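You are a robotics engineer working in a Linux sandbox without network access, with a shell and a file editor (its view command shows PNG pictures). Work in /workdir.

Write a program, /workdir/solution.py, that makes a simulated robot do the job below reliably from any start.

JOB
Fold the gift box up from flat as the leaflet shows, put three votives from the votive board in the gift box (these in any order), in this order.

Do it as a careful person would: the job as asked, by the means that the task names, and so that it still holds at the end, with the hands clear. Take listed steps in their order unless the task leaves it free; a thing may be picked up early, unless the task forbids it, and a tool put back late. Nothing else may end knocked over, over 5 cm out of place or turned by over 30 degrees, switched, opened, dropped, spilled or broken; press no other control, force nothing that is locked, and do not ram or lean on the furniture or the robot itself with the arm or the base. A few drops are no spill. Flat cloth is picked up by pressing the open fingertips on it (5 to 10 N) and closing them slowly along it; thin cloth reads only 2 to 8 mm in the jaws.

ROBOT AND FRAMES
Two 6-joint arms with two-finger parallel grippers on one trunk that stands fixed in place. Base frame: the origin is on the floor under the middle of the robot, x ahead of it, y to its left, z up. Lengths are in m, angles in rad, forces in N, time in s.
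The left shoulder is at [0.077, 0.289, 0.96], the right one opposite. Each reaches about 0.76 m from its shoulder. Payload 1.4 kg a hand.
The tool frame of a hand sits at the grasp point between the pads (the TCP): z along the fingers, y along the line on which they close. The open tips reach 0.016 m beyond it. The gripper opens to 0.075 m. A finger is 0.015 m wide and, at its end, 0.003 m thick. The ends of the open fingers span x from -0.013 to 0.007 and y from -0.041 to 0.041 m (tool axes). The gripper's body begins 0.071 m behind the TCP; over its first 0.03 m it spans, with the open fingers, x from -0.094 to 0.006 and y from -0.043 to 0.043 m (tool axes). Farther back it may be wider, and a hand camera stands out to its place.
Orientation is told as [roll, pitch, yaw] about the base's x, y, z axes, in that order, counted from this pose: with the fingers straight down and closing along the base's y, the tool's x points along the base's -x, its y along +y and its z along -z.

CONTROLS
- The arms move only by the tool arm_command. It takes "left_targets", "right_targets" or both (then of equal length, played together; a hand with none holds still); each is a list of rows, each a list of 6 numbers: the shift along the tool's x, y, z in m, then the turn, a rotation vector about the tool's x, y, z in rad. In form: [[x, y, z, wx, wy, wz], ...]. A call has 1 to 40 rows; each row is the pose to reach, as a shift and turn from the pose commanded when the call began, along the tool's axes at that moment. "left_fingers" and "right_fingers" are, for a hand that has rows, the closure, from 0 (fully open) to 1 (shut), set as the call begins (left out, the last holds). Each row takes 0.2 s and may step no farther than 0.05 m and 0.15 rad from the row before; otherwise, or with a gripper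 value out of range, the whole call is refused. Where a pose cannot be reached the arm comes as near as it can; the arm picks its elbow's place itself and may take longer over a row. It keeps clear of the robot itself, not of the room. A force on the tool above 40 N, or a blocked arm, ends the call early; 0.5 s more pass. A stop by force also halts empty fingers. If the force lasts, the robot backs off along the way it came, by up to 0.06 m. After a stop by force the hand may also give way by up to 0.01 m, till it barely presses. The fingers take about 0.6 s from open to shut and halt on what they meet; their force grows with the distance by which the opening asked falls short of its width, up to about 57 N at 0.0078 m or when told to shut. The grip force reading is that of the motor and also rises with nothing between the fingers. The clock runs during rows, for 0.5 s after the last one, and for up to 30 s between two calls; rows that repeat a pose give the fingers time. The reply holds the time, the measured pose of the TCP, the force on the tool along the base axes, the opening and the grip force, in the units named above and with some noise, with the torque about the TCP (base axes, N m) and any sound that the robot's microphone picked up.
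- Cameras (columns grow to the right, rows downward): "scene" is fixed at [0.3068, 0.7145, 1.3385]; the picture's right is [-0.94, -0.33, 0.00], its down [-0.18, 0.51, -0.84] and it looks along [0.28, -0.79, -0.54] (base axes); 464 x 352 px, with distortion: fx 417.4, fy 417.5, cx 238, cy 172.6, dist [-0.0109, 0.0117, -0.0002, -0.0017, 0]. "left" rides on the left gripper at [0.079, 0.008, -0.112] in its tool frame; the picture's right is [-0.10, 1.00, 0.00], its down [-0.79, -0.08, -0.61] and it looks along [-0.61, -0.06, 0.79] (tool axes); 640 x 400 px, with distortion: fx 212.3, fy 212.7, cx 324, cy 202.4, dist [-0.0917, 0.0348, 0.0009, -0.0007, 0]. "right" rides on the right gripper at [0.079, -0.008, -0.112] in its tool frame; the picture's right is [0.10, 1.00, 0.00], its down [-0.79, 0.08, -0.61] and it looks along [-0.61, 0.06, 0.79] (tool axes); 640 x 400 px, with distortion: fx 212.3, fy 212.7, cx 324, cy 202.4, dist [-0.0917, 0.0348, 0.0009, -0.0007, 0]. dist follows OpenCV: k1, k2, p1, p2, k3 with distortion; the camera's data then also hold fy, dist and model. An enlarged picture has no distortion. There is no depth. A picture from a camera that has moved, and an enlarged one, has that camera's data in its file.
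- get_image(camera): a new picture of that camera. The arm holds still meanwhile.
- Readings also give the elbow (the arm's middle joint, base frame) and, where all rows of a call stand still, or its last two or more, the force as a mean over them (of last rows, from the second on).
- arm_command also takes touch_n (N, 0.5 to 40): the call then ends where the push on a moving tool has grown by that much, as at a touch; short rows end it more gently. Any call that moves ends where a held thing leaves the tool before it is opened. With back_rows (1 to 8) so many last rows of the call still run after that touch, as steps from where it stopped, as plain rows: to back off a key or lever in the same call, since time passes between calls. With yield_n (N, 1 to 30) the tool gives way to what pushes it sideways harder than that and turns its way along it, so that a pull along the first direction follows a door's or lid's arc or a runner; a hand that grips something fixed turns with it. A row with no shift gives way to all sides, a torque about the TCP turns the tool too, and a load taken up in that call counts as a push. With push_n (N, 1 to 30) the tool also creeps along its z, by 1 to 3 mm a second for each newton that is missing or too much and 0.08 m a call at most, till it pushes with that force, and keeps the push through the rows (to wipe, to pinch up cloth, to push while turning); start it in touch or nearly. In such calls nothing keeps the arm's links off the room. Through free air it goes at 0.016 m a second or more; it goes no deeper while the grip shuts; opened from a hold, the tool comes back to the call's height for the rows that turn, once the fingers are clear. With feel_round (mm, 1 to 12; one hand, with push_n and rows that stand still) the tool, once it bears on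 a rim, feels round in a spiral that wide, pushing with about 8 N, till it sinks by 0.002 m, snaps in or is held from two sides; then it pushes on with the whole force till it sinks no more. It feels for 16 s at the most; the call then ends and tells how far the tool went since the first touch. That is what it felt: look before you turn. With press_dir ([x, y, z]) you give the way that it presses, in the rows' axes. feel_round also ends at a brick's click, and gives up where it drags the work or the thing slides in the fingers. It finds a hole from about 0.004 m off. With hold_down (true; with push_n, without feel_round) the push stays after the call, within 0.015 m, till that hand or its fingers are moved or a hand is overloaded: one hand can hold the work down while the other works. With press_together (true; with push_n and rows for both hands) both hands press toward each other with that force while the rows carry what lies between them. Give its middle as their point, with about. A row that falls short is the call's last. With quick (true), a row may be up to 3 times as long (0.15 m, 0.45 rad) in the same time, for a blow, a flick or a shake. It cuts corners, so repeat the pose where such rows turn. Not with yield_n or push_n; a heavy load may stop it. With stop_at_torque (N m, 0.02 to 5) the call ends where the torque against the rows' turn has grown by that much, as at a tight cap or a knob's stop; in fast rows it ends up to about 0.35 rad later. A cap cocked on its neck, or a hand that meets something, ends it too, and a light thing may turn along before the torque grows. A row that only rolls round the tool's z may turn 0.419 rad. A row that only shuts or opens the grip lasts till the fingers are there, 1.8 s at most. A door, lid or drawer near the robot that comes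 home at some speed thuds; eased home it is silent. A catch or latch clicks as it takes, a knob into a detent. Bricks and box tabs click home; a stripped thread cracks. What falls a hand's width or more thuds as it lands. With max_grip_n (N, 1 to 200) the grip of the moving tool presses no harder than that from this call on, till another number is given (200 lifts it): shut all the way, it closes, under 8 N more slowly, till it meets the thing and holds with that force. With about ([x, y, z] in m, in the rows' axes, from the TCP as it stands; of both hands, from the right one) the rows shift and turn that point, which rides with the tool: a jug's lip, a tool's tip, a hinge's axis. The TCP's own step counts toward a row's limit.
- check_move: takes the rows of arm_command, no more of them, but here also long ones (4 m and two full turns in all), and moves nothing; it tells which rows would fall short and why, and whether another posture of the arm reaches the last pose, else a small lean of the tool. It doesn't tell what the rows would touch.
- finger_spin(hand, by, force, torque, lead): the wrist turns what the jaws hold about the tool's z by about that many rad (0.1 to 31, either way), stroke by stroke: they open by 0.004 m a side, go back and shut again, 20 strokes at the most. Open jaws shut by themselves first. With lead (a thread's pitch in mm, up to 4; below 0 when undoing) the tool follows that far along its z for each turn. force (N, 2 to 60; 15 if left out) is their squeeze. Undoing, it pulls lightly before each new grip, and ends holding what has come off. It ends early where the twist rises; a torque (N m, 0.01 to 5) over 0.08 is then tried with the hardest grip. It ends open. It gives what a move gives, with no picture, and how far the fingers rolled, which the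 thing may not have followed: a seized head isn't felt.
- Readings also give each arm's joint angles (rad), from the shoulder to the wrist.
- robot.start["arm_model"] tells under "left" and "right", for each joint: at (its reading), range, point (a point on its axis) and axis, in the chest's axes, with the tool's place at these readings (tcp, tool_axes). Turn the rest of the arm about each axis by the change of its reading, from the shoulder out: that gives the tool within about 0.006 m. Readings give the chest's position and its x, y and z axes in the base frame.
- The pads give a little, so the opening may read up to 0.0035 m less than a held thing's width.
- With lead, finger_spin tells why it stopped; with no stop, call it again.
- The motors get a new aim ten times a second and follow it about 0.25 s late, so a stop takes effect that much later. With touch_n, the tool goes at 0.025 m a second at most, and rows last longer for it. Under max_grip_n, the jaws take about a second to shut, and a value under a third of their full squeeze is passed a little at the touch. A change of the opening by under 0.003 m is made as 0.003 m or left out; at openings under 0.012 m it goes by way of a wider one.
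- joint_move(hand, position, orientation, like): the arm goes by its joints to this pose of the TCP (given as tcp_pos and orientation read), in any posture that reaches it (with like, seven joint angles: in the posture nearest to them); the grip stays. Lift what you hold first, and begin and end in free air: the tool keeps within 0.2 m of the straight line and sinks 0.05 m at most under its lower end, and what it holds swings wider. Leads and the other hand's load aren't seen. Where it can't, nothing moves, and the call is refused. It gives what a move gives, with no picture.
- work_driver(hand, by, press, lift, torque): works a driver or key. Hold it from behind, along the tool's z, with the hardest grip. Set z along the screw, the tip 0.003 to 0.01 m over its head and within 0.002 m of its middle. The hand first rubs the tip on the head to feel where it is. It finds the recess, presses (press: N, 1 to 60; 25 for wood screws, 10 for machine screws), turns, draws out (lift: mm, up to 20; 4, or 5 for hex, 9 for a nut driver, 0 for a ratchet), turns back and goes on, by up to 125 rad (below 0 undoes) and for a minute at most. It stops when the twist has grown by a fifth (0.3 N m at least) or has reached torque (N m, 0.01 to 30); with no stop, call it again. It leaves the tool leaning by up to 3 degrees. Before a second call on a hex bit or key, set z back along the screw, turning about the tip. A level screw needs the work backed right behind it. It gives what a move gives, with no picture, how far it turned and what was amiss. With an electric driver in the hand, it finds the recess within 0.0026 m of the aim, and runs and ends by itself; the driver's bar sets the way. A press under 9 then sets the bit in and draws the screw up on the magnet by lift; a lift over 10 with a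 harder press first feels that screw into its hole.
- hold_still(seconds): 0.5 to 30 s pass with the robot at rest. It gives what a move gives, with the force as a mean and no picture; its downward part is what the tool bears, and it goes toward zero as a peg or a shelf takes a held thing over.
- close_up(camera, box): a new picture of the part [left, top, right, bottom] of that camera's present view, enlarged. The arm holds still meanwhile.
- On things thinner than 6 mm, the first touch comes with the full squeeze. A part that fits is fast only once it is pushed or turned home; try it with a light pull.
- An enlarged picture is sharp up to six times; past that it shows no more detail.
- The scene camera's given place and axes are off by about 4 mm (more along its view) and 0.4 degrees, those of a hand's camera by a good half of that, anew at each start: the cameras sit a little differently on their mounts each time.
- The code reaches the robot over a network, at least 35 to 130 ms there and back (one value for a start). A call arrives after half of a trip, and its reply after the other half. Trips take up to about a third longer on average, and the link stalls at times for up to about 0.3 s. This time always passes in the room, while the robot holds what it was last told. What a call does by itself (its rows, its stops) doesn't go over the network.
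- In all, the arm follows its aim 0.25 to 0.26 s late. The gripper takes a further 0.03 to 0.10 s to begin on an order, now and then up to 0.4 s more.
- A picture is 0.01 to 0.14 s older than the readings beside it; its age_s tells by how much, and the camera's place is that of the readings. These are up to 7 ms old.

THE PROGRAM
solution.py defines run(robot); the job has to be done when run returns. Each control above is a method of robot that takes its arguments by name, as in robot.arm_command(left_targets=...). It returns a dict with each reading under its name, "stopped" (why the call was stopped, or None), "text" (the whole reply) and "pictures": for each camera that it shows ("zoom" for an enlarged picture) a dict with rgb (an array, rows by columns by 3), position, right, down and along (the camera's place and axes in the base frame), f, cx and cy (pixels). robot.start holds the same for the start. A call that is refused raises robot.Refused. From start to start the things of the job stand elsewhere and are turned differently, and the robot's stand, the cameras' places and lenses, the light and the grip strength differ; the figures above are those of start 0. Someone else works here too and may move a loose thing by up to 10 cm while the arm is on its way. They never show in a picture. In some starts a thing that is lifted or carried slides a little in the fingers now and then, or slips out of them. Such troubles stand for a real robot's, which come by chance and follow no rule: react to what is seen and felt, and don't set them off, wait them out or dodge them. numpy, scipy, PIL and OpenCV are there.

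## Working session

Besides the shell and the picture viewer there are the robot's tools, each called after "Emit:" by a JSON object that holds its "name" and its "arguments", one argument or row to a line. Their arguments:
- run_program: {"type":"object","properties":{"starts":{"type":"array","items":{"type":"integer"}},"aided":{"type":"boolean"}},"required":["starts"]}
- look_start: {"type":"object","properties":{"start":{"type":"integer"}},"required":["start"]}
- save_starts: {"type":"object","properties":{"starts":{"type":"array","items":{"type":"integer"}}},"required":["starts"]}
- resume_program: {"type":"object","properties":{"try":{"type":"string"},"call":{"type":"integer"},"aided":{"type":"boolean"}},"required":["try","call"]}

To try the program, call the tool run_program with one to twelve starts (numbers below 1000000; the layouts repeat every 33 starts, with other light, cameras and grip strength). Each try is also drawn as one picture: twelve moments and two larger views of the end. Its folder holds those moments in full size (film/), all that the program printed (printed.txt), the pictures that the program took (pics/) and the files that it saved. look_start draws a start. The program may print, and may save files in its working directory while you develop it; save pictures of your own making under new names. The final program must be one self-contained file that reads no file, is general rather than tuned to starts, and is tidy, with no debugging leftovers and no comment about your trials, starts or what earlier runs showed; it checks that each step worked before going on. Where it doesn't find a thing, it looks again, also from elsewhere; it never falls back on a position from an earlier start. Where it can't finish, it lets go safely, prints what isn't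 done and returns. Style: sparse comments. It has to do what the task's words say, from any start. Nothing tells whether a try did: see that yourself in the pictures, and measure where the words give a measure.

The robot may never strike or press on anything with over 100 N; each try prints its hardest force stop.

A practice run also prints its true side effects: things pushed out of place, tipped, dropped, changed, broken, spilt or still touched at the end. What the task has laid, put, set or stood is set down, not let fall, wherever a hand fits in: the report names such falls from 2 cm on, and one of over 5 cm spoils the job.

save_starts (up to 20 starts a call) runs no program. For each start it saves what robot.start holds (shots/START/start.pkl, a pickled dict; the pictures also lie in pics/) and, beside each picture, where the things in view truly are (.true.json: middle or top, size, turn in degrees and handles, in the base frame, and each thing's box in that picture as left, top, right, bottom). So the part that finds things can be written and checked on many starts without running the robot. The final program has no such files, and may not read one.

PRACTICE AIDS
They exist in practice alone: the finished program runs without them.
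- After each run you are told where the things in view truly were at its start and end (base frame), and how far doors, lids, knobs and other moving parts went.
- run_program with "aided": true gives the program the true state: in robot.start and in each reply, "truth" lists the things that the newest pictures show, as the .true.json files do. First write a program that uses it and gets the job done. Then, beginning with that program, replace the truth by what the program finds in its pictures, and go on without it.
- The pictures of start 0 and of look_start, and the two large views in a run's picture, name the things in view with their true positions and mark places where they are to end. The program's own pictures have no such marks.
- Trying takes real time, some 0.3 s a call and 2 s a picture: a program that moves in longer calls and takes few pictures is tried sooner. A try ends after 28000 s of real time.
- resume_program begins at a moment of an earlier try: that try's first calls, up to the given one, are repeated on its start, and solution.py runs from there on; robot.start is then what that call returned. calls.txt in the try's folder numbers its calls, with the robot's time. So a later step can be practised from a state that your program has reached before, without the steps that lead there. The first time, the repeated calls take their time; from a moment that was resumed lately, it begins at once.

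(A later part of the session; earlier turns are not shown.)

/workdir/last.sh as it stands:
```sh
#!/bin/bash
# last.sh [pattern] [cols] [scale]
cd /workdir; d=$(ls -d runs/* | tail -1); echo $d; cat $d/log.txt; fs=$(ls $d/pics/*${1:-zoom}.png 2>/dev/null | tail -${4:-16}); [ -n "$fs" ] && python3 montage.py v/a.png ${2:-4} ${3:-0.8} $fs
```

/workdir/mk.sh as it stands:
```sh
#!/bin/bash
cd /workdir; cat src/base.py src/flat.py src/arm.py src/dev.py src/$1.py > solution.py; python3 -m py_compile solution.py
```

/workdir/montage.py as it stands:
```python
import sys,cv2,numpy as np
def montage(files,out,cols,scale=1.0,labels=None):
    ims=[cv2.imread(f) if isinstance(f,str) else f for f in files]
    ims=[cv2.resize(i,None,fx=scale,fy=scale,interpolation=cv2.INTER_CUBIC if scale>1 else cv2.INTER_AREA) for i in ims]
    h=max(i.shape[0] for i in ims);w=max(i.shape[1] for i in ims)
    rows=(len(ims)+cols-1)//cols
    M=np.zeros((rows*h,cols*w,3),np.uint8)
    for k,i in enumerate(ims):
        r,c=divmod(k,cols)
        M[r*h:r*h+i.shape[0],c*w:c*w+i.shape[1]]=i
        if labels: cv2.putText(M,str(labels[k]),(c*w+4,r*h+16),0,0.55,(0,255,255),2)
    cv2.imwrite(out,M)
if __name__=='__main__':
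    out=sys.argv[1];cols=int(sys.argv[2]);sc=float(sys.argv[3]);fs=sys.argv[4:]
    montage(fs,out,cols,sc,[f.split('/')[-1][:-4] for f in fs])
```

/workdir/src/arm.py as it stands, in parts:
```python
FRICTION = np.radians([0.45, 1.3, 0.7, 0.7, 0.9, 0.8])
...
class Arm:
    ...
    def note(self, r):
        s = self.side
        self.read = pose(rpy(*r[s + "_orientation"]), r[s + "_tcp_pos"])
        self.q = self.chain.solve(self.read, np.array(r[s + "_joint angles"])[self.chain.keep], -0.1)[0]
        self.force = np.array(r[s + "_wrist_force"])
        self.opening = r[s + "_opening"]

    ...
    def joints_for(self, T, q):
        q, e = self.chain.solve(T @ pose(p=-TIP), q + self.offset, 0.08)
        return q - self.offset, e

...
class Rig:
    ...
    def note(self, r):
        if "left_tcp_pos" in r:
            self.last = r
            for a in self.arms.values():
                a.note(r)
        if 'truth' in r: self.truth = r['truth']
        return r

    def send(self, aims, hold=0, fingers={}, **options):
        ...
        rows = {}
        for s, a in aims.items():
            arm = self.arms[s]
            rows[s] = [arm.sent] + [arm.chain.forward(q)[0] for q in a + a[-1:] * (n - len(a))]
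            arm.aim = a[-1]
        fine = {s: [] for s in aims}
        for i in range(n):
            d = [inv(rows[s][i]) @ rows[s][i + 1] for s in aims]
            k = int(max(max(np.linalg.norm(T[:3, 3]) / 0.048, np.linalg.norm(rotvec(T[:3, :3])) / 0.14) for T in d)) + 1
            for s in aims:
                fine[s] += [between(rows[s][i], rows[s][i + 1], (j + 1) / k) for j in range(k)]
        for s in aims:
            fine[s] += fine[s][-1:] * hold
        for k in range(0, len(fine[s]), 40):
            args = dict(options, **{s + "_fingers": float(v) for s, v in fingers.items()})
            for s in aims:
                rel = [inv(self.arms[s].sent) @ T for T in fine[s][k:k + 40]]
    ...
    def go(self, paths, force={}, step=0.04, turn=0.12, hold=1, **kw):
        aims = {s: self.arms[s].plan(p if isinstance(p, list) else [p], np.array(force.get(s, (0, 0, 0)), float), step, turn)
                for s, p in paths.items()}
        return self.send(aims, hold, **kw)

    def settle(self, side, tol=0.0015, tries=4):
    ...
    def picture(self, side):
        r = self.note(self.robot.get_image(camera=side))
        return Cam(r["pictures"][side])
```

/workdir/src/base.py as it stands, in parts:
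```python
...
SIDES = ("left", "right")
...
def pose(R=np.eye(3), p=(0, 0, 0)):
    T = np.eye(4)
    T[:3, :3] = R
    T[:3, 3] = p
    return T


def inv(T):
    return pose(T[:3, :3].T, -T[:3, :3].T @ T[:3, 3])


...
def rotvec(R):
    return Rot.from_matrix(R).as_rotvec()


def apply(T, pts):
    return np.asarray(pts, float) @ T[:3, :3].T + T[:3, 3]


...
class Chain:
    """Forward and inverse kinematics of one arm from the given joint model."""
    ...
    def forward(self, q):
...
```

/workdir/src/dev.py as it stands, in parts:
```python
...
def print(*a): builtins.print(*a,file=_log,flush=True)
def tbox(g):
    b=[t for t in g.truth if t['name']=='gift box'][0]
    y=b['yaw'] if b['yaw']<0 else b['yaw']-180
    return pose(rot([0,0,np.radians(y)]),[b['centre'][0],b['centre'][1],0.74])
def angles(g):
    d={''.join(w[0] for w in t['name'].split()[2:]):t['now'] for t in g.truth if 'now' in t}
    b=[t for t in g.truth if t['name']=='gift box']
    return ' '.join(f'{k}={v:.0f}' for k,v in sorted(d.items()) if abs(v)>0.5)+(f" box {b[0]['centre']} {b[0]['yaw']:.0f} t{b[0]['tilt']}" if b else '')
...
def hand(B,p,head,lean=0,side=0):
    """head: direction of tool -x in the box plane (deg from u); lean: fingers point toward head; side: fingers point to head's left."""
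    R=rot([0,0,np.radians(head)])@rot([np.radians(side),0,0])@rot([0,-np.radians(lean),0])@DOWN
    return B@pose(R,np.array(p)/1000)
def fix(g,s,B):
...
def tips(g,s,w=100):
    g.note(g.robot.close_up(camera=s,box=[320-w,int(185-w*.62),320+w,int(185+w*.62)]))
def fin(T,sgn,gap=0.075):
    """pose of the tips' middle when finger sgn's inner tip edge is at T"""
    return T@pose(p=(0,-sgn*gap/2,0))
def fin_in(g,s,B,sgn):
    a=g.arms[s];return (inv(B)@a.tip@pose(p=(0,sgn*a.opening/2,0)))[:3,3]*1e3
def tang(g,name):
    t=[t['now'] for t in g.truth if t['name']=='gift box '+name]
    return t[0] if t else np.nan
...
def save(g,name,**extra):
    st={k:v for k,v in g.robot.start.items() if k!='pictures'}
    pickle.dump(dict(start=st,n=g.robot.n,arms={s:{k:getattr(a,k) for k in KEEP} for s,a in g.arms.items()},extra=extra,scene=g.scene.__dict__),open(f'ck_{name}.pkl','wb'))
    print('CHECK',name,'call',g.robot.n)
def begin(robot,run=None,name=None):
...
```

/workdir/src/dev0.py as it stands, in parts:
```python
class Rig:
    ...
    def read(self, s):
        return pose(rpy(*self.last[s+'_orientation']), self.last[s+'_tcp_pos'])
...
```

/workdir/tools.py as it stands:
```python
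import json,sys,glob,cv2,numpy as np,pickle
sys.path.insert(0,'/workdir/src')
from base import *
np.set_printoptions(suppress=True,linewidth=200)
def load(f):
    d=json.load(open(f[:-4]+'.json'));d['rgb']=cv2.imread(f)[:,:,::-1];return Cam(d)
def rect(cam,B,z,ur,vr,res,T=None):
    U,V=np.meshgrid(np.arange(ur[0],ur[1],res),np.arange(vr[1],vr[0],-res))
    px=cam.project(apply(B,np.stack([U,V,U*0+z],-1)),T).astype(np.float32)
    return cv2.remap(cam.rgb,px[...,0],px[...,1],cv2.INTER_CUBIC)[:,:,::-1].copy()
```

```bash
cd /workdir; cat > src/e12.py <<'E'
def run(robot):
    g=begin(robot,'022','under');B=g.extra['B'];L,R='left','right';robot=g.robot
    u=-60;V=B[:3,1];Z=np.array([0,0,1.])
    def P(v,z,al,w): return fin(hand(B,(u,v,z),0,12,al),1,w/1000)
    def rep(t): print(t,fin_in(g,L,B,1).round(1),fin_in(g,L,B,-1).round(1),'w',round(g.arms[L].opening*1e3,1),g.last['left_grip_force'],tang(g,'front wall'),g.arms[L].force.round(),angles(g))
    g.go({R:g.arms[R].tip},step=0.005);rep('unload')
    g.go({R:[hand(B,(40,0,60),170,40),hand(B,(200,-40,90),160,25)]},step=0.02);B=tbox(g);rep('away')
    al=18
    g.go({L:P(-48,12,al,75)},step=0.01);g.settle(L,0.001);rep('above')
    g.go({L:P(-48,-2,al,75)},step=0.004);rep('down');zb=fin_in(g,L,B,1)[2]
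    g.go({L:P(-48,zb,al,75)},force={L:-Z*10});B=tbox(g);rep('press')
    for w in (66,58,54,50,45,40,34,28,20,12,3):
        g.go({L:P(-50,zb,al,max(w,g.arms[L].opening*1e3-6))},force={L:-Z*10},fingers={L:1-w/75},max_grip_n=25,hold=3);rep(w)
        if w in(50,34,3): g.picture(L)
    save(g,'shut',B=B,zb=zb)
    g.go({L:P(-50,zb,al,40)},force={L:-Z*5},fingers={L:1-40/75},hold=3);rep('open40')
    g.go({L:P(-50,zb,al,75)},force={L:-Z*5},fingers={L:0},hold=3);rep('open')
    for k in range(2):
        g.note(robot.hold_still(seconds=10));rep('10s')
    g.picture(L)
E
./mk.sh e12
```

```text
(no output)
```

Emit:
{"name": "resume_program", "arguments": {
  "try": "022_start21",
  "call": 39,
  "aided": true
}}

```text
start 21: the program ran to its end; ended at 119 s after 26 calls; force stops 0; side effects: fair box front is still touched; picture: runs/024_start21/film.png
truly, at the start (base frame, m): gift box middle [0.488, 0.06, 0.741], turned -88.0 degrees; votive middle [0.445, -0.266, 0.769], turned -78.0 degrees; gift box inside top [0.492, 0.061, 0.743], turned -88.0 degrees; votive middle [0.615, -0.23, 0.769], turned -78.0 degrees; votive middle [0.53, -0.248, 0.769], turned -78.0 degrees; gift box front wall middle [0.405, 0.058, 0.741], turned to -0.0 degrees (shut 90.0, open 0.0); gift box left front ear middle [0.403, 0.182, 0.741], turned to -0.0 degrees (shut 90.0, open 0.0); gift box right front ear middle [0.41, -0.067, 0.741], turned to -0.0 degrees (shut 90.0, open 0.0); gift box left outer wall middle [0.484, 0.19, 0.741], turned to 0.0 degrees (shut 90.0, open 0.0); gift box right outer wall middle [0.492, -0.069, 0.741], turned to 0.0 degrees (shut 90.0, open 0.0); gift box left wall top middle [0.483, 0.22, 0.741], turned to -0.0 degrees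 (shut 90.0, open 0.0); gift box right wall top middle [0.493, -0.099, 0.741], turned to -0.0 degrees (shut 90.0, open 0.0); gift box left inner wall middle [0.482, 0.25, 0.741], turned to -0.0 degrees (shut 90.0, open 0.0); gift box right inner wall middle [0.494, -0.129, 0.741], turned to -0.0 degrees (shut 90.0, open 0.0); gift box back wall middle [0.571, 0.063, 0.741], turned to -0.0 degrees (shut 90.0, open 0.0); gift box left back ear middle [0.566, 0.188, 0.741], turned to 0.0 degrees (shut 90.0, open 0.0)
truly, at the end (base frame, m): gift box middle [0.428, 0.042, 0.742], turned -89.0 degrees; votive middle [0.445, -0.266, 0.769], turned -78.0 degrees; gift box inside top [0.432, 0.042, 0.743], turned -89.0 degrees; votive middle [0.615, -0.23, 0.769], turned -78.0 degrees; votive middle [0.53, -0.248, 0.769], turned -78.0 degrees; gift box left front ear middle [0.343, 0.165, 0.742], turned to 0.1 degrees (shut 90.0, open 0.0); gift box front wall middle [0.345, 0.04, 0.741], turned to -0.0 degrees (shut 90.0, open 0.0); gift box left outer wall middle [0.425, 0.172, 0.742], turned to 0.0 degrees (shut 90.0, open 0.0); gift box left wall top middle [0.424, 0.202, 0.742], turned to -0.0 degrees (shut 90.0, open 0.0); gift box right inner wall middle [0.433, -0.147, 0.742], turned to -0.0 degrees (shut 90.0, open 0.0); gift box right front ear middle [0.35, -0.084, 0.742], turned to 0.1 degrees (shut 90.0, open 0.0); gift box right wall top middle [0.432, -0.118, 0.742], turned to -0.0 degrees (shut 90.0, open 0.0); gift box right outer wall middle [0.432, -0.088, 0.742], turned to 0.0 degrees (shut 90.0, open 0.0); gift box left inner wall middle [0.423, 0.231, 0.742], turned to -0.0 degrees (shut 90.0, open 0.0); gift box left back ear middle [0.507, 0.169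, 0.742], turned to 0.0 degrees (shut 90.0, open 0.0); gift box back wall middle [0.511, 0.044, 0.742], turned to 0.2 degrees (shut 90.0, open 0.0)
truly, parts that move: gift box front wall turns from 90 (shut) to 0 (open) degrees: -0 at the start, -0 to 1.5 on the way, -0 at the end; gift box left front ear turns from 90 (shut) to 0 (open) degrees: -0 at the start, -0 to 0.1 on the way, 0.1 at the end; gift box right front ear turns from 90 (shut) to 0 (open) degrees: -0 at the start, -0 to 0.1 on the way, 0.1 at the end; gift box left outer wall turns from 90 (shut) to 0 (open) degrees: 0 at the start, 0 to 0.1 on the way, 0 at the end; gift box right outer wall turns from 90 (shut) to 0 (open) degrees: 0 at the start, 0 to 0 on the way, 0 at the end; gift box left wall top turns from 90 (shut) to 0 (open) degrees: -0 at the start, -0 to -0 on the way, -0 at the end; gift box right wall top turns from 90 (shut) to 0 (open) degrees: -0 at the start, -0 to -0 on the way, -0 at the end; gift box left inner wall turns from 90 (shut) to 0 (open) degrees: -0 at the start, -0 to -0 on the way, -0 at the end
```

```bash
cd /workdir; ./last.sh '' 2 0.7 4
```

```text
runs/024_start21
unload [-70.1 -43.5  10.6] [ -70.6 -110.   -24. ] w 75.0 0.0 0.0 [-1. -0.  2.]  box [0.403, 0.059, 0.741] -89 t0
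away [-71.  -42.2  10.9] [ -71.6 -108.7  -23.8] w 75.0 0.1 0.0 [-1.  0.  1.]  box [0.403, 0.059, 0.741] -89 t0
above [-60.6 -48.3  11.3] [ -60.  -119.7  -11.5] w 75.0 0.0 0.1 [ 2. -2. -2.]  box [0.415, 0.048, 0.742] -88 t0
down [-62.3 -50.1  -2.1] [ -62.4 -121.6  -24.8] w 75.0 0.0 -0.0 [-2.  1.  5.]  box [0.417, 0.047, 0.742] -88 t0
press [-75.3 -64.2  -3.5] [ -76.8 -135.6  -26.4] w 75.0 0.0 -0.0 [-5.  1. 17.]  box [0.417, 0.047, 0.742] -88 t0
66 [-73.7 -60.2  -4.9] [ -74.7 -123.5  -24.9] w 66.4 0.2 0.0 [-5.  2. 17.]  box [0.42, 0.046, 0.742] -88 t0
58 [-73.8 -60.1  -5. ] [ -74.5 -115.9  -22.2] w 58.4 0.0 0.0 [-8.  0. 18.]  box [0.42, 0.046, 0.742] -88 t0
54 [-73.9 -60.1  -5. ] [ -74.7 -112.   -21.2] w 54.4 0.1 -0.0 [-9. -1. 20.]  box [0.42, 0.046, 0.742] -88 t0
50 [-73.9 -60.2  -5.2] [ -74.6 -108.2  -19.8] w 50.2 0.2 -0.0 [-7.  0. 19.]  box [0.42, 0.046, 0.742] -88 t0
45 [-73.6 -60.   -5.3] [ -74.2 -104.5  -18.4] w 46.4 0.9 0.0 [-6.  1. 18.]  box [0.42, 0.046, 0.742] -88 t0
40 [-73.6 -60.6  -5.2] [ -74.3 -104.   -17.8] w 45.2 22.7 0.5 [-7.  0. 18.]  box [0.42, 0.046, 0.742] -88 t0
34 [-73.6 -60.3  -5.2] [ -74.2 -103.7  -17.8] w 45.2 21.8 0.6 [-7.  1. 17.] fw=1 box [0.42, 0.046, 0.742] -88 t0
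28 [-73.5 -60.2  -5.2] [ -74.1 -103.4  -17.8] w 45.0 22.2 0.6 [-7.  0. 18.] fw=1 box [0.421, 0.046, 0.742] -88 t0
20 [-73.6 -60.   -5.3] [ -74.2 -103.2  -17.9] w 45.0 21.3 0.6 [-6.  0. 18.] fw=1 box [0.421, 0.046, 0.742] -88 t0
12 [-73.6 -59.7  -5.3] [ -74.2 -102.8  -17.9] w 44.8 21.3 0.7 [-7.  1. 18.] fw=1 box [0.421, 0.046, 0.742] -88 t0
3 [-73.4 -59.6  -5.1] [ -74.  -102.7  -17.6] w 44.8 20.4 0.7 [-7.  2. 16.] fw=1 box [0.422, 0.046, 0.742] -88 t0
CHECK shut call 60
open40 [-73.1 -58.7  -4.5] [ -73.7 -100.2  -16.6] w 43.2 14.5 1.5 [-6.  1. 14.] fw=2 box [0.423, 0.046, 0.742] -87 t0
open [-67.1 -50.6  -2.3] [ -66.8 -121.5  -26.6] w 75.0 0.0 -0.0 [3. 0. 2.]  box [0.429, 0.042, 0.742] -89 t0
10s [-67.1 -51.1  -2.1] [ -66.7 -122.   -26.4] w 75.0 0.1 -0.0 [ 2. -1.  2.]  box [0.429, 0.042, 0.742] -89 t0
10s [-66.9 -51.8  -2.1] [ -66.7 -122.7  -26.3] w 75.0 0.2 -0.0 [ 2. -0.  1.]  box [0.428, 0.042, 0.742] -89 t0
```

```bash
cd /workdir
cat > src/e13.py <<'E'
def run(robot):
    g=begin(robot);rng=np.random.default_rng(1);W=pose(p=(0,0,.74));out=[]
    global FRICTION;FRICTION=FRICTION*0
    def rnd(s):
        m=1 if s=='left' else -1
        while 1:
            T=hand(W,(rng.uniform(300,560),m*rng.uniform(150,420),rng.uniform(130,190)),rng.uniform(-90,30)*m,rng.uniform(0,40),rng.uniform(-25,25))
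            q,e=g.arms[s].joints_for(T,g.arms[s].goal)
            if e<1e-4 and q[2]>.65: return T
    for k in range(14):
        g.go({s:rnd(s) for s in SIDES})
        base={s:g.arms[s].goal.copy() for s in SIDES}
        for j in range(3):
            d=np.radians([3,3.5,3.5,4,4,4])*rng.choice([-1,1],6) if j!=1 else -d
            q0={s:g.arms[s].q.copy() for s in SIDES}
            g.send({s:[(g.arms[s].aim+base[s]+d*.6)/2,base[s]+d*.6] for s in SIDES},1)
            rec={s:[q0[s],g.arms[s].aim.copy(),g.arms[s].q.copy(),g.arms[s].force.copy()] for s in SIDES}
            if j==2:
                g.note(g.robot.hold_still(seconds=2))
                for s in SIDES: rec[s].append(g.arms[s].q.copy())
            out.append(rec)
    pickle.dump((out,{k:v for k,v in robot.start.items() if k!='pictures'}),open('fr.pkl','wb'))
E
./mk.sh e13
```

```text
(no output)
```

Emit:
{"name": "run_program", "arguments": {
  "starts": [21,9,45]
}}

```text
start 21: the program ran to its end; ended at 124 s after 70 calls; force stops 0; side effects: none; picture: runs/025_start21/film.png
truly, at the start (base frame, m): gift box middle [0.488, 0.06, 0.741], turned -88.0 degrees; votive middle [0.445, -0.266, 0.769], turned -78.0 degrees; gift box inside top [0.492, 0.061, 0.743], turned -88.0 degrees; votive middle [0.615, -0.23, 0.769], turned -78.0 degrees; votive middle [0.53, -0.248, 0.769], turned -78.0 degrees; gift box front wall middle [0.405, 0.058, 0.741], turned to -0.0 degrees (shut 90.0, open 0.0); gift box left front ear middle [0.403, 0.182, 0.741], turned to -0.0 degrees (shut 90.0, open 0.0); gift box right front ear middle [0.41, -0.067, 0.741], turned to -0.0 degrees (shut 90.0, open 0.0); gift box left outer wall middle [0.484, 0.19, 0.741], turned to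 0.0 degrees (shut 90.0, open 0.0); gift box right outer wall middle [0.492, -0.069, 0.741], turned to 0.0 degrees (shut 90.0, open 0.0); gift box left wall top middle [0.483, 0.22, 0.741], turned to -0.0 degrees (shut 90.0, open 0.0); gift box right wall top middle [0.493, -0.099, 0.741], turned to -0.0 degrees (shut 90.0, open 0.0); gift box left inner wall middle [0.482, 0.25, 0.741], turned to -0.0 degrees (shut 90.0, open 0.0); gift box right inner wall middle [0.494, -0.129, 0.741], turned to -0.0 degrees (shut 90.0, open 0.0); gift box back wall middle [0.571, 0.063, 0.741], turned to -0.0 degrees (shut 90.0, open 0.0); gift box left back ear middle [0.566, 0.188, 0.741], turned to 0.0 degrees (shut 90.0, open 0.0)
truly, at the end (base frame, m): gift box middle [0.488, 0.06, 0.741], turned -88.0 degrees; votive middle [0.445, -0.266, 0.769], turned -78.0 degrees; gift box inside top [0.492, 0.061, 0.743], turned -88.0 degrees; votive middle [0.615, -0.23, 0.769], turned -78.0 degrees; votive middle [0.53, -0.248, 0.769], turned -78.0 degrees; gift box right inner wall middle [0.494, -0.129, 0.741], turned to -0.0 degrees (shut 90.0, open 0.0); gift box right wall top middle [0.493, -0.099, 0.741], turned to -0.0 degrees (shut 90.0, open 0.0); votive board middle [0.53, -0.248, 0.743], turned -78.0 degrees; gift box right outer wall middle [0.492, -0.069, 0.741], turned to 0.0 degrees (shut 90.0, open 0.0); gift box right back ear middle [0.574, -0.062, 0.741], turned to -0.0 degrees (shut 90.0, open 0.0); gift box left front ear middle [0.403, 0.182, 0.741], turned to -0.0 degrees (shut 90.0, open 0.0); gift box left inner wall middle [0.482, 0.25, 0.741], turned to -0.0 degrees (shut 90.0, open 0.0); gift box right front ear middle [0.41, -0.067, 0.741], turned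 to -0.0 degrees (shut 90.0, open 0.0); gift box left wall top middle [0.483, 0.22, 0.741], turned to -0.0 degrees (shut 90.0, open 0.0); gift box left outer wall middle [0.484, 0.19, 0.741], turned to 0.0 degrees (shut 90.0, open 0.0); mailing box middle [0.536, 0.424, 0.762], turned 7.0 degrees
truly, parts that move: gift box front wall turns from 90 (shut) to 0 (open) degrees: -0 at the start, -0 to -0 on the way, -0 at the end; gift box left front ear turns from 90 (shut) to 0 (open) degrees: -0 at the start, -0 to -0 on the way, -0 at the end; gift box right front ear turns from 90 (shut) to 0 (open) degrees: -0 at the start, -0 to -0 on the way, -0 at the end; gift box left outer wall turns from 90 (shut) to 0 (open) degrees: 0 at the start, 0 to 0 on the way, 0 at the end; gift box right outer wall turns from 90 (shut) to 0 (open) degrees: 0 at the start, 0 to 0 on the way, 0 at the end; gift box left wall top turns from 90 (shut) to 0 (open) degrees: -0 at the start, -0 to -0 on the way, -0 at the end; gift box right wall top turns from 90 (shut) to 0 (open) degrees: -0 at the start, -0 to -0 on the way, -0 at the end; gift box left inner wall turns from 90 (shut) to 0 (open) degrees: -0 at the start, -0 to -0 on the way, -0 at the end

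start 9: the program ran to its end; ended at 122 s after 70 calls; force stops 0; side effects: none; picture: runs/025_start9/film.png
truly, at the start (base frame, m): gift box middle [0.526, 0.204, 0.741], turned -86.0 degrees; votive middle [0.567, -0.192, 0.769], turned -157.0 degrees; gift box inside top [0.53, 0.204, 0.743], turned -86.0 degrees; votive middle [0.602, -0.272, 0.769], turned -157.0 degrees; votive middle [0.533, -0.112, 0.769], turned -157.0 degrees; gift box right front ear middle [0.454, 0.074, 0.741], turned to 0.0 degrees (shut 90.0, open 0.0); gift box front wall middle [0.443, 0.198, 0.741], turned to -0.0 degrees (shut 90.0, open 0.0); gift box right outer wall middle [0.536, 0.075, 0.741], turned to 0.0 degrees (shut 90.0, open 0.0); gift box left front ear middle [0.435, 0.322, 0.741], turned to 0.0 degrees (shut 90.0, open 0.0); gift box right wall top middle [0.538, 0.045, 0.741], turned to -0.0 degrees (shut 90.0, open 0.0); gift box right inner wall middle [0.54, 0.015, 0.741], turned to -0.0 degrees (shut 90.0, open 0.0); gift box left outer wall middle [0.516, 0.334, 0.741], turned to 0.0 degrees (shut 90.0, open 0.0)
truly, at the end (base frame, m): gift box middle [0.526, 0.204, 0.741], turned -86.0 degrees; votive middle [0.567, -0.192, 0.769], turned -157.0 degrees; gift box inside top [0.53, 0.204, 0.743], turned -86.0 degrees; votive middle [0.602, -0.272, 0.769], turned -157.0 degrees; votive middle [0.533, -0.112, 0.769], turned -157.0 degrees; votive board middle [0.567, -0.192, 0.743], turned -157.0 degrees; gift box left front ear middle [0.435, 0.322, 0.741], turned to 0.0 degrees (shut 90.0, open 0.0); gift box front wall middle [0.443, 0.198, 0.741], turned to -0.0 degrees (shut 90.0, open 0.0); gift box left outer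 wall middle [0.516, 0.334, 0.741], turned to 0.0 degrees (shut 90.0, open 0.0); gift box right inner wall middle [0.54, 0.015, 0.741], turned to -0.0 degrees (shut 90.0, open 0.0); gift box left wall top middle [0.514, 0.364, 0.741], turned to -0.0 degrees (shut 90.0, open 0.0); gift box left inner wall middle [0.512, 0.393, 0.741], turned to -0.0 degrees (shut 90.0, open 0.0); gift box right wall top middle [0.538, 0.045, 0.741], turned to -0.0 degrees (shut 90.0, open 0.0); gift box right front ear middle [0.454, 0.074, 0.741], turned to 0.0 degrees (shut 90.0, open 0.0); gift box right outer wall middle [0.536, 0.075, 0.741], turned to 0.0 degrees (shut 90.0, open 0.0); gift box left back ear middle [0.598, 0.335, 0.741], turned to 0.0 degrees (shut 90.0, open 0.0)
truly, parts that move: gift box right front ear turns from 90 (shut) to 0 (open) degrees: 0 at the start, 0 to 0 on the way, 0 at the end; gift box front wall turns from 90 (shut) to 0 (open) degrees: -0 at the start, -0 to -0 on the way, -0 at the end; gift box right outer wall turns from 90 (shut) to 0 (open) degrees: 0 at the start, 0 to 0 on the way, 0 at the end; gift box left front ear turns from 90 (shut) to 0 (open) degrees: 0 at the start, 0 to 0 on the way, 0 at the end; gift box right wall top turns from 90 (shut) to 0 (open) degrees: -0 at the start, -0 to -0 on the way, -0 at the end; gift box right inner wall turns from 90 (shut) to 0 (open) degrees: -0 at the start, -0 to -0 on the way, -0 at the end; gift box left outer wall turns from 90 (shut) to 0 (open) degrees: 0 at the start, 0 to 0 on the way, 0 at the end; gift box left inner wall turns from 90 (shut) to 0 (open) degrees: -0 at the start, -0 to -0 on the way, -0 at the end

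start 45: the program ran to its end; ended at 125 s after 70 calls; force stops 0; side effects: none; picture: runs/025_start45/film.png
truly, at the start (base frame, m): gift box middle [0.442, 0.194, 0.741], turned -88.0 degrees; votive middle [0.404, -0.104, 0.769], turned -88.0 degrees; gift box inside top [0.446, 0.194, 0.743], turned -88.0 degrees; votive middle [0.578, -0.098, 0.769], turned -88.0 degrees; votive middle [0.491, -0.101, 0.769], turned -88.0 degrees; gift box front wall middle [0.359, 0.191, 0.741], turned to -0.0 degrees (shut 90.0, open 0.0); gift box right front ear middle [0.365, 0.066, 0.741], turned to -0.0 degrees (shut 90.0, open 0.0); gift box right outer wall middle [0.447, 0.064, 0.741], turned to 0.0 degrees (shut 90.0, open 0.0); gift box right wall top middle [0.449, 0.034, 0.741], turned to -0.0 degrees (shut 90.0, open 0.0); gift box right inner wall middle [0.45, 0.005, 0.741], turned to -0.0 degrees (shut 90.0, open 0.0); gift box left front ear middle [0.355, 0.315, 0.741], turned to -0.0 degrees (shut 90.0, open 0.0); gift box back wall middle [0.525, 0.198, 0.741], turned to -0.0 degrees (shut 90.0, open 0.0); gift box right back ear middle [0.529, 0.073, 0.741], turned to -0.0 degrees (shut 90.0, open 0.0); gift box left outer wall middle [0.436, 0.324, 0.741], turned to 0.0 degrees (shut 90.0, open 0.0); gift box left wall top middle [0.435, 0.354, 0.741], turned to -0.0 degrees (shut 90.0, open 0.0); gift box left inner wall middle [0.434, 0.383, 0.741], turned to -0.0 degrees (shut 90.0, open 0.0)
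truly, at the end (base frame, m): gift box middle [0.442, 0.194, 0.741], turned -88.0 degrees; votive middle [0.404, -0.104, 0.769], turned -88.0 degrees; gift box inside top [0.446, 0.194, 0.743], turned -88.0 degrees; votive middle [0.578, -0.098, 0.769], turned -88.0 degrees; votive middle [0.491, -0.101, 0.769], turned -88.0 degrees; votive board middle [0.491, -0.101, 0.743], turned -88.0 degrees; gift box left front ear middle [0.355, 0.315, 0.741], turned to -0.0 degrees (shut 90.0, open 0.0); gift box left outer wall middle [0.436, 0.324, 0.741], turned to 0.0 degrees (shut 90.0, open 0.0); gift box front wall middle [0.359, 0.191, 0.741], turned to -0.0 degrees (shut 90.0, open 0.0); gift box left wall top middle [0.435, 0.354, 0.741], turned to -0.0 degrees (shut 90.0, open 0.0); gift box left inner wall middle [0.434, 0.383, 0.741], turned to -0.0 degrees (shut 90.0, open 0.0); gift box left back ear middle [0.518, 0.322, 0.741], turned to 0.0 degrees (shut 90.0, open 0.0); gift box right inner wall middle [0.45, 0.005, 0.741], turned to -0.0 degrees (shut 90.0, open 0.0); gift box back wall middle [0.525, 0.198, 0.741], turned to -0.0 degrees (shut 90.0, open 0.0); gift box right wall top middle [0.449, 0.034, 0.741], turned to -0.0 degrees (shut 90.0, open 0.0); gift box right front ear middle [0.365, 0.066, 0.741], turned to -0.0 degrees (shut 90.0, open 0.0)
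truly, parts that move: gift box front wall turns from 90 (shut) to 0 (open) degrees: -0 at the start, -0 to -0 on the way, -0 at the end; gift box right front ear turns from 90 (shut) to 0 (open) degrees: -0 at the start, -0 to -0 on the way, -0 at the end; gift box right outer wall turns from 90 (shut) to 0 (open) degrees: 0 at the start, 0 to 0 on the way, 0 at the end; gift box right wall top turns from 90 (shut) to 0 (open) degrees: -0 at the start, -0 to -0 on the way, -0 at the end; gift box right inner wall turns from 90 (shut) to 0 (open) degrees: -0 at the start, -0 to -0 on the way, -0 at the end; gift box left front ear turns from 90 (shut) to 0 (open) degrees: -0 at the start, -0 to -0 on the way, -0 at the end; gift box back wall turns from 90 (shut) to 0 (open) degrees: -0 at the start, -0 to -0 on the way, -0 at the end; gift box right back ear turns from 90 (shut) to 0 (open) degrees: -0 at the start, -0 to -0 on the way, -0 at the end
```

```bash
cd /workdir; cat > fr.py <<'E'
from tools import *
for n in (21,9,45):
  D,st=pickle.load(open(f'runs/025_start{n}/fr.pkl','rb'))
  for s in SIDES:
    ch=Chain(st['arm_model'][s],np.array(st['chest position']))
    q0,aim,q=[np.array([d[s][k] for d in D]) for k in range(3)]
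    lag=np.degrees(aim-q);way=np.sign(q-q0);mv=np.abs(q-q0)>np.radians(.5)
    G=[]
    for x in q:
        T,ax,p=ch.forward(x);t=np.zeros(6)
        for m,c,k in((1.5,(p[1]+p[2])/2,2),(1.0,(p[2]+p[3])/2,3),(.45,p[3],3),(.4,p[4],4),(.9,apply(T,[-.03,0,-.11]),6)):
            t[:k]+=np.cross(ax,c-p)[:k,2]*m*9.81
        G.append(t)
    G=np.array(G);o=''
    for j in range(6):
        m=mv[:,j];A=np.c_[way[:,j],way[:,j]*(np.abs(G[:,j])-np.abs(G[:,j]).mean()),np.ones(len(q)),G[:,j]-G[:,j].mean()][m]
        if j in(0,5): A=A*[1,0,1,0]
        c=np.linalg.lstsq(A,lag[m,j],rcond=None)[0];r=lag[m,j]-A@c
        o+=f" |{c[0]:.2f} {c[1]:.2f} {c[2]:+.2f} {c[3]:+.2f} ±{r.std():.2f}"
    print(n,s[0],o)
    dr=np.degrees(np.array([(d[s][4]-d[s][2])*np.sign(d[s][1]-d[s][2]) for d in D if len(d[s])>4]));print('   drift2s',dr.mean(0).round(2))
print(np.abs(G).mean(0).round(2),G.std(0).round(2),G.mean(0).round(2))
E
python3 fr.py
```

```text
21 l  |0.26 0.00 +0.05 +0.00 ±0.17 |0.98 0.03 -0.23 +0.07 ±0.41 |0.73 0.04 +0.12 +0.21 ±0.72 |0.82 0.33 -0.05 -0.62 ±0.45 |0.77 1.31 +0.07 +0.30 ±0.15 |0.70 0.00 +0.06 +0.00 ±0.20
   drift2s [0.01 0.04 0.05 0.08 0.07 0.09]
21 r  |0.29 0.00 -0.04 +0.00 ±0.19 |0.82 0.06 -0.13 +0.03 ±0.44 |0.78 0.07 -0.03 +0.40 ±0.38 |0.67 0.85 -0.13 -0.09 ±0.31 |0.73 1.17 -0.08 +0.56 ±0.15 |0.71 0.00 -0.05 +0.00 ±0.18
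   drift2s [0.   0.01 0.05 0.06 0.04 0.08]
9 l  |0.20 0.00 +0.05 +0.00 ±0.20 |0.85 0.11 -0.13 +0.03 ±0.26 |0.54 0.03 -0.36 +0.27 ±0.45 |0.61 0.43 +0.09 -0.04 ±0.23 |0.78 0.89 -0.04 +0.40 ±0.14 |0.54 0.00 -0.00 +0.00 ±0.16
   drift2s [0.01 0.04 0.05 0.02 0.09 0.08]
9 r  |0.31 0.00 -0.06 +0.00 ±0.14 |0.93 0.11 -0.13 +0.04 ±0.24 |0.75 0.40 -0.04 -0.02 ±0.27 |0.80 0.66 -0.04 +0.11 ±0.20 |0.86 0.39 -0.03 +0.74 ±0.14 |0.68 0.00 -0.04 +0.00 ±0.20
   drift2s [0.01 0.01 0.   0.05 0.08 0.09]
45 l  |0.32 0.00 +0.01 +0.00 ±0.14 |1.03 0.08 -0.06 +0.05 ±0.19 |0.70 -0.60 +0.02 -0.18 ±0.31 |0.69 0.59 -0.16 +0.01 ±0.20 |0.80 0.80 -0.07 +0.46 ±0.14 |0.56 0.00 +0.02 +0.00 ±0.19
   drift2s [0.01 0.01 0.05 0.05 0.05 0.07]
45 r  |0.19 0.00 -0.01 +0.00 ±0.15 |0.93 0.08 -0.11 +0.01 ±0.18 |0.70 -0.01 -0.13 -0.35 ±0.29 |0.67 0.38 -0.02 +0.10 ±0.22 |0.82 1.07 -0.03 +0.58 ±0.13 |0.70 0.00 +0.03 +0.00 ±0.15
   drift2s [0.   0.01 0.03 0.02 0.03 0.06]
[0.   7.62 5.78 0.45 0.11 0.02] [0.   2.67 0.24 0.25 0.12 0.03] [ 0.   -7.62 -5.78 -0.45 -0.05  0.01]
```

```bash
cd /workdir; sed -i 's/FRICTION = np.radians(.*/FRICTION = np.radians([0.27, 0.9, 0.68, 0.7, 0.8, 0.65])/' src/arm.py
python3 - <<'E'
s=open('/workdir/src/arm.py').read()
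s=s.replace("k = int(max(max(np.linalg.norm(T[:3, 3]) / 0.048, np.linalg.norm(rotvec(T[:3, :3])) / 0.14) for T in d)) + 1",
"k = int(max(max(np.linalg.norm(T[:3, 3]) / 0.048, np.linalg.norm(rotvec(T[:3, :3])) / 0.147) for T in d) / (3 if options.get('quick') else 1)) + 1")
open('/workdir/src/arm.py','w').write(s)
E
cat > src/e14.py <<'E'
def run(robot):
    g=begin(robot);B=tbox(g);robot=g.robot
    L,R='left','right';Z=np.array([0,0,1.])
    g.go({L:hand(B,(-60,0,90),40,25)},fingers={L:0});fix(g,L,B)
    def rep(t): print(t,fin_in(g,L,B,1).round(1),fin_in(g,L,B,-1).round(1),'w',round(g.arms[L].opening*1e3,1),g.last['left_grip_force'],'ANG',tang(g,'front wall'),g.arms[L].force.round(),angles(g))
    for N,F,roll,turn,vb in ((12,15,12,.05,-48),(12,15,30,.12,-48),(20,15,30,.12,-48),(12,15,35,.3,-48),(8,10,35,.12,-48)):
        print('---',N,F,roll,turn,vb)
        B=tbox(g);V=B[:3,1]
        def P(v,z,al,w): return fin(hand(B,(-60,v,z),0,10,al),1,w/1000)
        g.go({L:P(vb,25,3,75)},fingers={L:0});fix(g,L,B)
        g.go({L:P(vb,8,3,75)},step=0.005);g.settle(L,0.001);rep('above')
        g.go({L:P(vb,-2,3,75)},step=0.003);zb=fin_in(g,L,B,1)[2]
        g.go({L:P(vb,zb,3,75)},force={L:-Z*F});rep('press')
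        w=109.4+vb
        g.go({L:P(vb,zb,3,w)},force={L:-Z*F},fingers={L:1-(w-12)/75},max_grip_n=N,hold=5);rep('shut');w=g.arms[L].opening*1e3
        if turn==.05: tips(g,L,120)
        g.go({L:P(vb,zb,3-roll,w)},force={L:-Z*F+V*2},turn=turn,step=0.1,hold=0,**({'quick':True} if turn>.15 else {}));rep('rolled')
        if turn==.05: tips(g,L,120)
        g.go({L:P(vb,zb,3-roll,75)},force={L:-Z*6},fingers={L:0},hold=2);rep('open')
        g.go({L:pose(p=(0,0,.03))@g.arms[L].tip},step=0.01);rep('up')
        if tang(g,'front wall')>3: save(g,'bent');break
    g.picture(L)
E
./mk.sh e14
```

```text
(no output)
```

Emit:
{"name": "run_program", "arguments": {
  "starts": [21],
  "aided": true
}}

```text
start 21: the program ran to its end; ended at 80 s after 67 calls; force stops 1, the hardest at 40 N; side effects: none; picture: runs/026_start21/film.png
truly, at the start (base frame, m): gift box middle [0.488, 0.06, 0.741], turned -88.0 degrees; votive middle [0.445, -0.266, 0.769], turned -78.0 degrees; gift box inside top [0.492, 0.061, 0.743], turned -88.0 degrees; votive middle [0.615, -0.23, 0.769], turned -78.0 degrees; votive middle [0.53, -0.248, 0.769], turned -78.0 degrees; gift box front wall middle [0.405, 0.058, 0.741], turned to -0.0 degrees (shut 90.0, open 0.0); gift box left front ear middle [0.403, 0.182, 0.741], turned to -0.0 degrees (shut 90.0, open 0.0); gift box right front ear middle [0.41, -0.067, 0.741], turned to -0.0 degrees (shut 90.0, open 0.0); gift box left outer wall middle [0.484, 0.19, 0.741], turned to 0.0 degrees (shut 90.0, open 0.0); gift box right outer wall middle [0.492, -0.069, 0.741], turned to 0.0 degrees (shut 90.0, open 0.0); gift box left wall top middle [0.483, 0.22, 0.741], turned to -0.0 degrees (shut 90.0, open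 0.0); gift box right wall top middle [0.493, -0.099, 0.741], turned to -0.0 degrees (shut 90.0, open 0.0); gift box left inner wall middle [0.482, 0.25, 0.741], turned to -0.0 degrees (shut 90.0, open 0.0); gift box right inner wall middle [0.494, -0.129, 0.741], turned to -0.0 degrees (shut 90.0, open 0.0); gift box back wall middle [0.571, 0.063, 0.741], turned to -0.0 degrees (shut 90.0, open 0.0); gift box left back ear middle [0.566, 0.188, 0.741], turned to 0.0 degrees (shut 90.0, open 0.0)
truly, at the end (base frame, m): gift box middle [0.55, 0.048, 0.741], turned -94.0 degrees; votive middle [0.445, -0.266, 0.769], turned -78.0 degrees; gift box inside top [0.554, 0.048, 0.743], turned -94.0 degrees; votive middle [0.615, -0.23, 0.769], turned -78.0 degrees; votive middle [0.53, -0.248, 0.769], turned -78.0 degrees; gift box left front ear middle [0.477, 0.178, 0.742], turned to 0.1 degrees (shut 90.0, open 0.0); gift box front wall middle [0.467, 0.054, 0.742], turned to 1.0 degrees (shut 90.0, open 0.0); gift box left outer wall middle [0.559, 0.178, 0.742], turned to 0.0 degrees (shut 90.0, open 0.0); gift box left inner wall middle [0.563, 0.237, 0.742], turned to -0.0 degrees (shut 90.0, open 0.0); gift box left back ear middle [0.64, 0.167, 0.742], turned to 0.1 degrees (shut 90.0, open 0.0); gift box back wall middle [0.633, 0.042, 0.742], turned to 0.1 degrees (shut 90.0, open 0.0); gift box right front ear middle [0.459, -0.071, 0.742], turned to 0.1 degrees (shut 90.0, open 0.0); gift box right outer wall middle [0.541, -0.082, 0.742], turned to 0.1 degrees (shut 90.0, open 0.0); gift box right wall top middle [0.539, -0.111, 0.742], turned to 0.0 degrees (shut 90.0, open 0.0); gift box right back ear middle [0.622, -0.082, 0.742], turned to 0.0 degrees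 (shut 90.0, open 0.0); gift box right inner wall middle [0.537, -0.141, 0.742], turned to 0.0 degrees (shut 90.0, open 0.0)
truly, parts that move: gift box front wall turns from 90 (shut) to 0 (open) degrees: -0 at the start, -0 to 1 on the way, 1 at the end; gift box left front ear turns from 90 (shut) to 0 (open) degrees: -0 at the start, -0 to 0.1 on the way, 0.1 at the end; gift box right front ear turns from 90 (shut) to 0 (open) degrees: -0 at the start, -0 to 0.1 on the way, 0.1 at the end; gift box left outer wall turns from 90 (shut) to 0 (open) degrees: 0 at the start, 0 to 0.1 on the way, 0 at the end; gift box right outer wall turns from 90 (shut) to 0 (open) degrees: 0 at the start, 0 to 0.2 on the way, 0.1 at the end; gift box left wall top turns from 90 (shut) to 0 (open) degrees: -0 at the start, -0 to -0 on the way, -0 at the end; gift box right wall top turns from 90 (shut) to 0 (open) degrees: -0 at the start, -0 to -0 on the way, 0 at the end; gift box left inner wall turns from 90 (shut) to 0 (open) degrees: -0 at the start, -0 to -0 on the way, -0 at the end
```

```bash
cd /workdir; ./last.sh zoom 2 1 4
```

```text
runs/026_start21
fix left 187 0.12 [-2.   0.3 -4.1] [-0.3  0.5  0.1 -0.3  0.   0.6]
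--- 12 15 12 0.05 -48
fix left 154 0.1 [ 0.2  2.5 -1.1] [-0.6  0.8 -0.2 -0.6 -0.4  0.5]
above [-59.6 -47.3   8.6] [ -59.9 -122.1    4.2] w 75.0 0.2 ANG -0.0 [-0.  0.  1.]  box [0.488, 0.06, 0.741] -88 t0
press [-60.4 -49.5   0.3] [ -60.8 -124.2   -3.4] w 74.8 0.1 ANG -0.0 [ 5. -2. 12.]  box [0.488, 0.06, 0.741] -88 t0
shut [-62.  -54.9  -1.8] [ -62.4 -109.9   -4.3] w 55.0 6.7 ANG -0.0 [-1. -0. 13.]  box [0.487, 0.061, 0.742] -88 t0
rolled [-61.5 -52.7  -2.2] [ -61.4 -101.6    5.6] w 49.6 0.1 ANG 0.0 [-4. -0. 14.]  box [0.49, 0.061, 0.742] -88 t0
open [-59.3 -52.2  -0.4] [ -59.3 -125.6   11.6] w 74.4 0.2 ANG 0.0 [ 2. -0.  5.]  box [0.491, 0.061, 0.742] -88 t0
up [-59.7 -55.9  26. ] [ -59.5 -129.4   38.6] w 74.6 0.1 ANG 0.0 [ 0.  1. -1.]  box [0.491, 0.061, 0.741] -88 t0
--- 12 15 30 0.12 -48
fix left 138 0.09 [-1.9 -0.  -0.4] [-1.   1.  -0.4 -0.1 -0.6 -0.3]
above [-59.1 -48.8   7.8] [ -58.9 -123.3    4. ] w 74.6 0.1 ANG 0.0 [-1.  1.  0.]  box [0.491, 0.061, 0.741] -88 t0
press [-59.2 -51.9  -0.3] [ -59.  -126.    -3.6] w 74.2 0.1 ANG 0.0 [ 4. -2. 14.]  box [0.491, 0.061, 0.741] -88 t0
shut [-60.6 -58.   -2.5] [ -61.  -109.6   -4.4] w 51.6 10.4 ANG 0.2 [-3. -2. 15.]  box [0.49, 0.061, 0.742] -88 t0
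rolled [-59.6 -44.8  -4.1] [-59.2 -89.2  17.2] w 49.2 0.2 ANG 0.0 [-5.  1. 13.]  box [0.502, 0.06, 0.742] -88 t0
open [-56.8 -47.3  -1.7] [ -57.4 -114.1   31.8] w 74.8 0.1 ANG 0.0 [ 4. -2.  7.]  box [0.502, 0.06, 0.742] -88 t0
up [-57.1 -49.9  22.4] [ -57.7 -116.6   56.8] w 75.0 0.0 ANG 0.0 [ 0. -0. -2.]  box [0.502, 0.06, 0.741] -88 t0
--- 20 15 30 0.12 -48
fix left 139 0.08 [ 0.  -0.2 -0.5] [-0.9  1.  -0.2 -0.3 -0.6 -0.3]
above [-59.  -48.1   6.9] [ -58.7 -123.     3. ] w 75.0 0.1 ANG 0.0 [-0.  0. -1.]  box [0.502, 0.06, 0.741] -88 t0
press [-59.2 -50.6  -1. ] [ -59.1 -125.3   -4.5] w 74.8 0.0 ANG 0.0 [ 2. -1. 11.]  box [0.502, 0.06, 0.741] -88 t0
shut [-60.8 -54.6  -3.1] [ -61.  -109.7   -4.9] w 55.2 14.1 ANG 0.2 [-4. -0. 18.]  box [0.501, 0.06, 0.742] -88 t0
rolled [-59.4 -39.7  -4.4] [-59.8 -83.9  15.2] w 48.4 0.1 ANG 0.1 [-6.  1. 13.]  box [0.514, 0.055, 0.742] -91 t0
  TEXT stopped in row 2 (left hand): the force on the tool passed its limit at 40 N (the readings are from after the stop); the commanded pose is now the measured one
STOP stopped in row 2 (left hand): the force on the tool passed its limit at 40 N (the readings are from after the stop); the commanded pose is now the measured one
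open [-59.3 -39.8  -0.9] [ -59.3 -103.9   31. ] w 71.6 0.0 ANG 0.1 [ 1.  0. -0.]  box [0.515, 0.055, 0.741] -91 t0
up [-57.7 -41.5  20.6] [ -57.8 -101.7   47.7] w 66.0 0.0 ANG 0.1 [ 5. -1. -1.]  box [0.515, 0.055, 0.741] -91 t0
--- 12 15 35 0.3 -48
fix left 137 0.08 [1.4 0.1 0.2] [-0.8  1.1 -0.4 -0.3 -0.6  0.1]
above [-60.1 -48.2   7.1] [ -60.5 -123.1    3.6] w 75.0 0.0 ANG 0.1 [-1.  1. -1.]  box [0.515, 0.055, 0.741] -91 t0
press [-57.1 -44.9   0.5] [ -57.4 -119.5   -4.7] w 74.8 0.1 ANG 0.1 [ 4. -1. 16.]  box [0.515, 0.055, 0.741] -91 t0
shut [-59.6 -52.5  -3.6] [ -59.9 -110.5   -5.8] w 58.0 11.5 ANG -0.0 [-4.  0. 18.]  box [0.513, 0.055, 0.742] -91 t0
REACH left 0.0078 [ 23.  71.  43.  84.  70. -69.]
rolled [-56.8 -23.5  -4.2] [-57.4 -70.1  10.8] w 49.0 0.1 ANG 0.7 [-6.  0. 13.] fw=1 box [0.536, 0.051, 0.742] -93 t0
REACH left 0.007 [ 23.  69.  45.  84.  70. -68.]
open [-55.1 -25.2  -1.3] [-56.3 -95.5  24.2] w 74.8 0.0 ANG 0.7 [ 5. -3.  6.] fw=1 box [0.537, 0.051, 0.742] -93 t0
up [-57.8 -20.4  13.8] [-58.9 -91.3  38.2] w 75.0 0.1 ANG 0.7 [ 0. -1. -1.] fw=1 box [0.537, 0.051, 0.741] -93 t0
--- 8 10 35 0.12 -48
fix left 105 0.08 [ 0.  -1.6 -5.1] [-0.4  0.1  2.9 -4.2  0.1  0.2]
above [-60.  -47.7   6.4] [ -60.3 -122.6    2.7] w 75.0 0.1 ANG 0.7 [-0.  0. -2.] fw=1 box [0.537, 0.051, 0.741] -93 t0
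press [-59.5 -44.8  -7.2] [ -60.1 -119.5  -11.9] w 74.8 0.0 ANG 0.7 [-2. -1. 14.] fw=1 box [0.537, 0.051, 0.741] -93 t0
shut [-59.4 -46.3  -7.5] [ -60.1 -110.4  -10.8] w 64.2 6.8 ANG 0.7 [-4.  0. 12.] fw=1 box [0.536, 0.051, 0.741] -93 t0
REACH left 0.0112 [ 22.  75.  33.  88.  71. -70.]
rolled [-55.4 -21.7  -9.2] [-55.9 -68.8   2. ] w 48.4 0.1 ANG 1.0 [-5.  1.  3.] fw=1 box [0.55, 0.047, 0.741] -94 t0
REACH left 0.0107 [ 22.  74.  35.  88.  71. -70.]
open [-54.2 -20.3  -8.9] [-55.  -92.4  11.8] w 75.0 0.0 ANG 1.0 [ 5. -1.  4.] fw=1 box [0.551, 0.047, 0.741] -94 t0
up [-55.9 -21.1   7.3] [-57.  -93.2  27.9] w 75.0 0.1 ANG 1.0 [-0. -0. -2.] fw=1 box [0.55, 0.048, 0.741] -94 t0
```

```bash
cd /workdir; cat > src/e12.py <<'E'
def run(robot):
    g=begin(robot,'022','under');B=g.extra['B'];L,R='left','right';robot=g.robot
    u=-60;V=B[:3,1];Z=np.array([0,0,1.])
    def P(v,z,al,w): return fin(hand(B,(u,v,z),0,8,al),1,w/1000)
    def rep(t):
        T=inv(B)@g.arms[L].tip
        print(t,fin_in(g,L,B,1).round(1),fin_in(g,L,B,-1).round(1),'al',round(np.degrees(np.arcsin(T[2,1])),1),'w',round(g.arms[L].opening*1e3,1),g.last['left_grip_force'],'ANG',tang(g,'front wall'),g.arms[L].force.round(),(B[:3,:3].T@g.last['left_moment']).round(2)[0],angles(g))
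    g.go({R:g.arms[R].tip},step=0.005)
    g.go({R:[hand(B,(40,0,60),170,40),hand(B,(200,-40,90),160,25)]},step=0.02);B=tbox(g)
    al=20
    g.go({L:[P(-46,22,al,75)]},step=0.01);fix(g,L,B);g.go({L:[P(-46,9,al,75)]},step=0.004);g.settle(L,0.001);rep('above')
    g.go({L:P(-46,0,al,75)},step=0.003);rep('down');zb=fin_in(g,L,B,1)[2]
    F=-Z*12
    g.go({L:P(-46,zb,al,75)},force={L:F});B=tbox(g);rep('press')
    g.go({L:P(-46,zb,al,61)},force={L:F},fingers={L:1},max_grip_n=7,hold=7);rep('shut')
    save(g,'shut',B=B,zb=zb)
    for a in range(15,-36,-5):
        vb=fin_in(g,L,B,1)[1]
        g.go({L:P(vb,zb,a,g.arms[L].opening*1e3)},force={L:F},hold=0);B=tbox(g);rep(a)
        if g.arms[L].opening<0.02: break
    g.picture(L)
    vb=fin_in(g,L,B,1)[1];w=g.arms[L].opening*1e3
    g.go({L:[P(vb,zb,x,w) for x in (a,a+10,a+20)]},force={L:F},hold=0);rep('back')
    g.go({L:P(vb,zb,a+20,75)},force={L:-Z*5},fingers={L:0},hold=3);rep('open')
    for k in range(2):
        g.note(robot.hold_still(seconds=10));rep('10s')
E
./mk.sh e12
```

```text
(no output)
```

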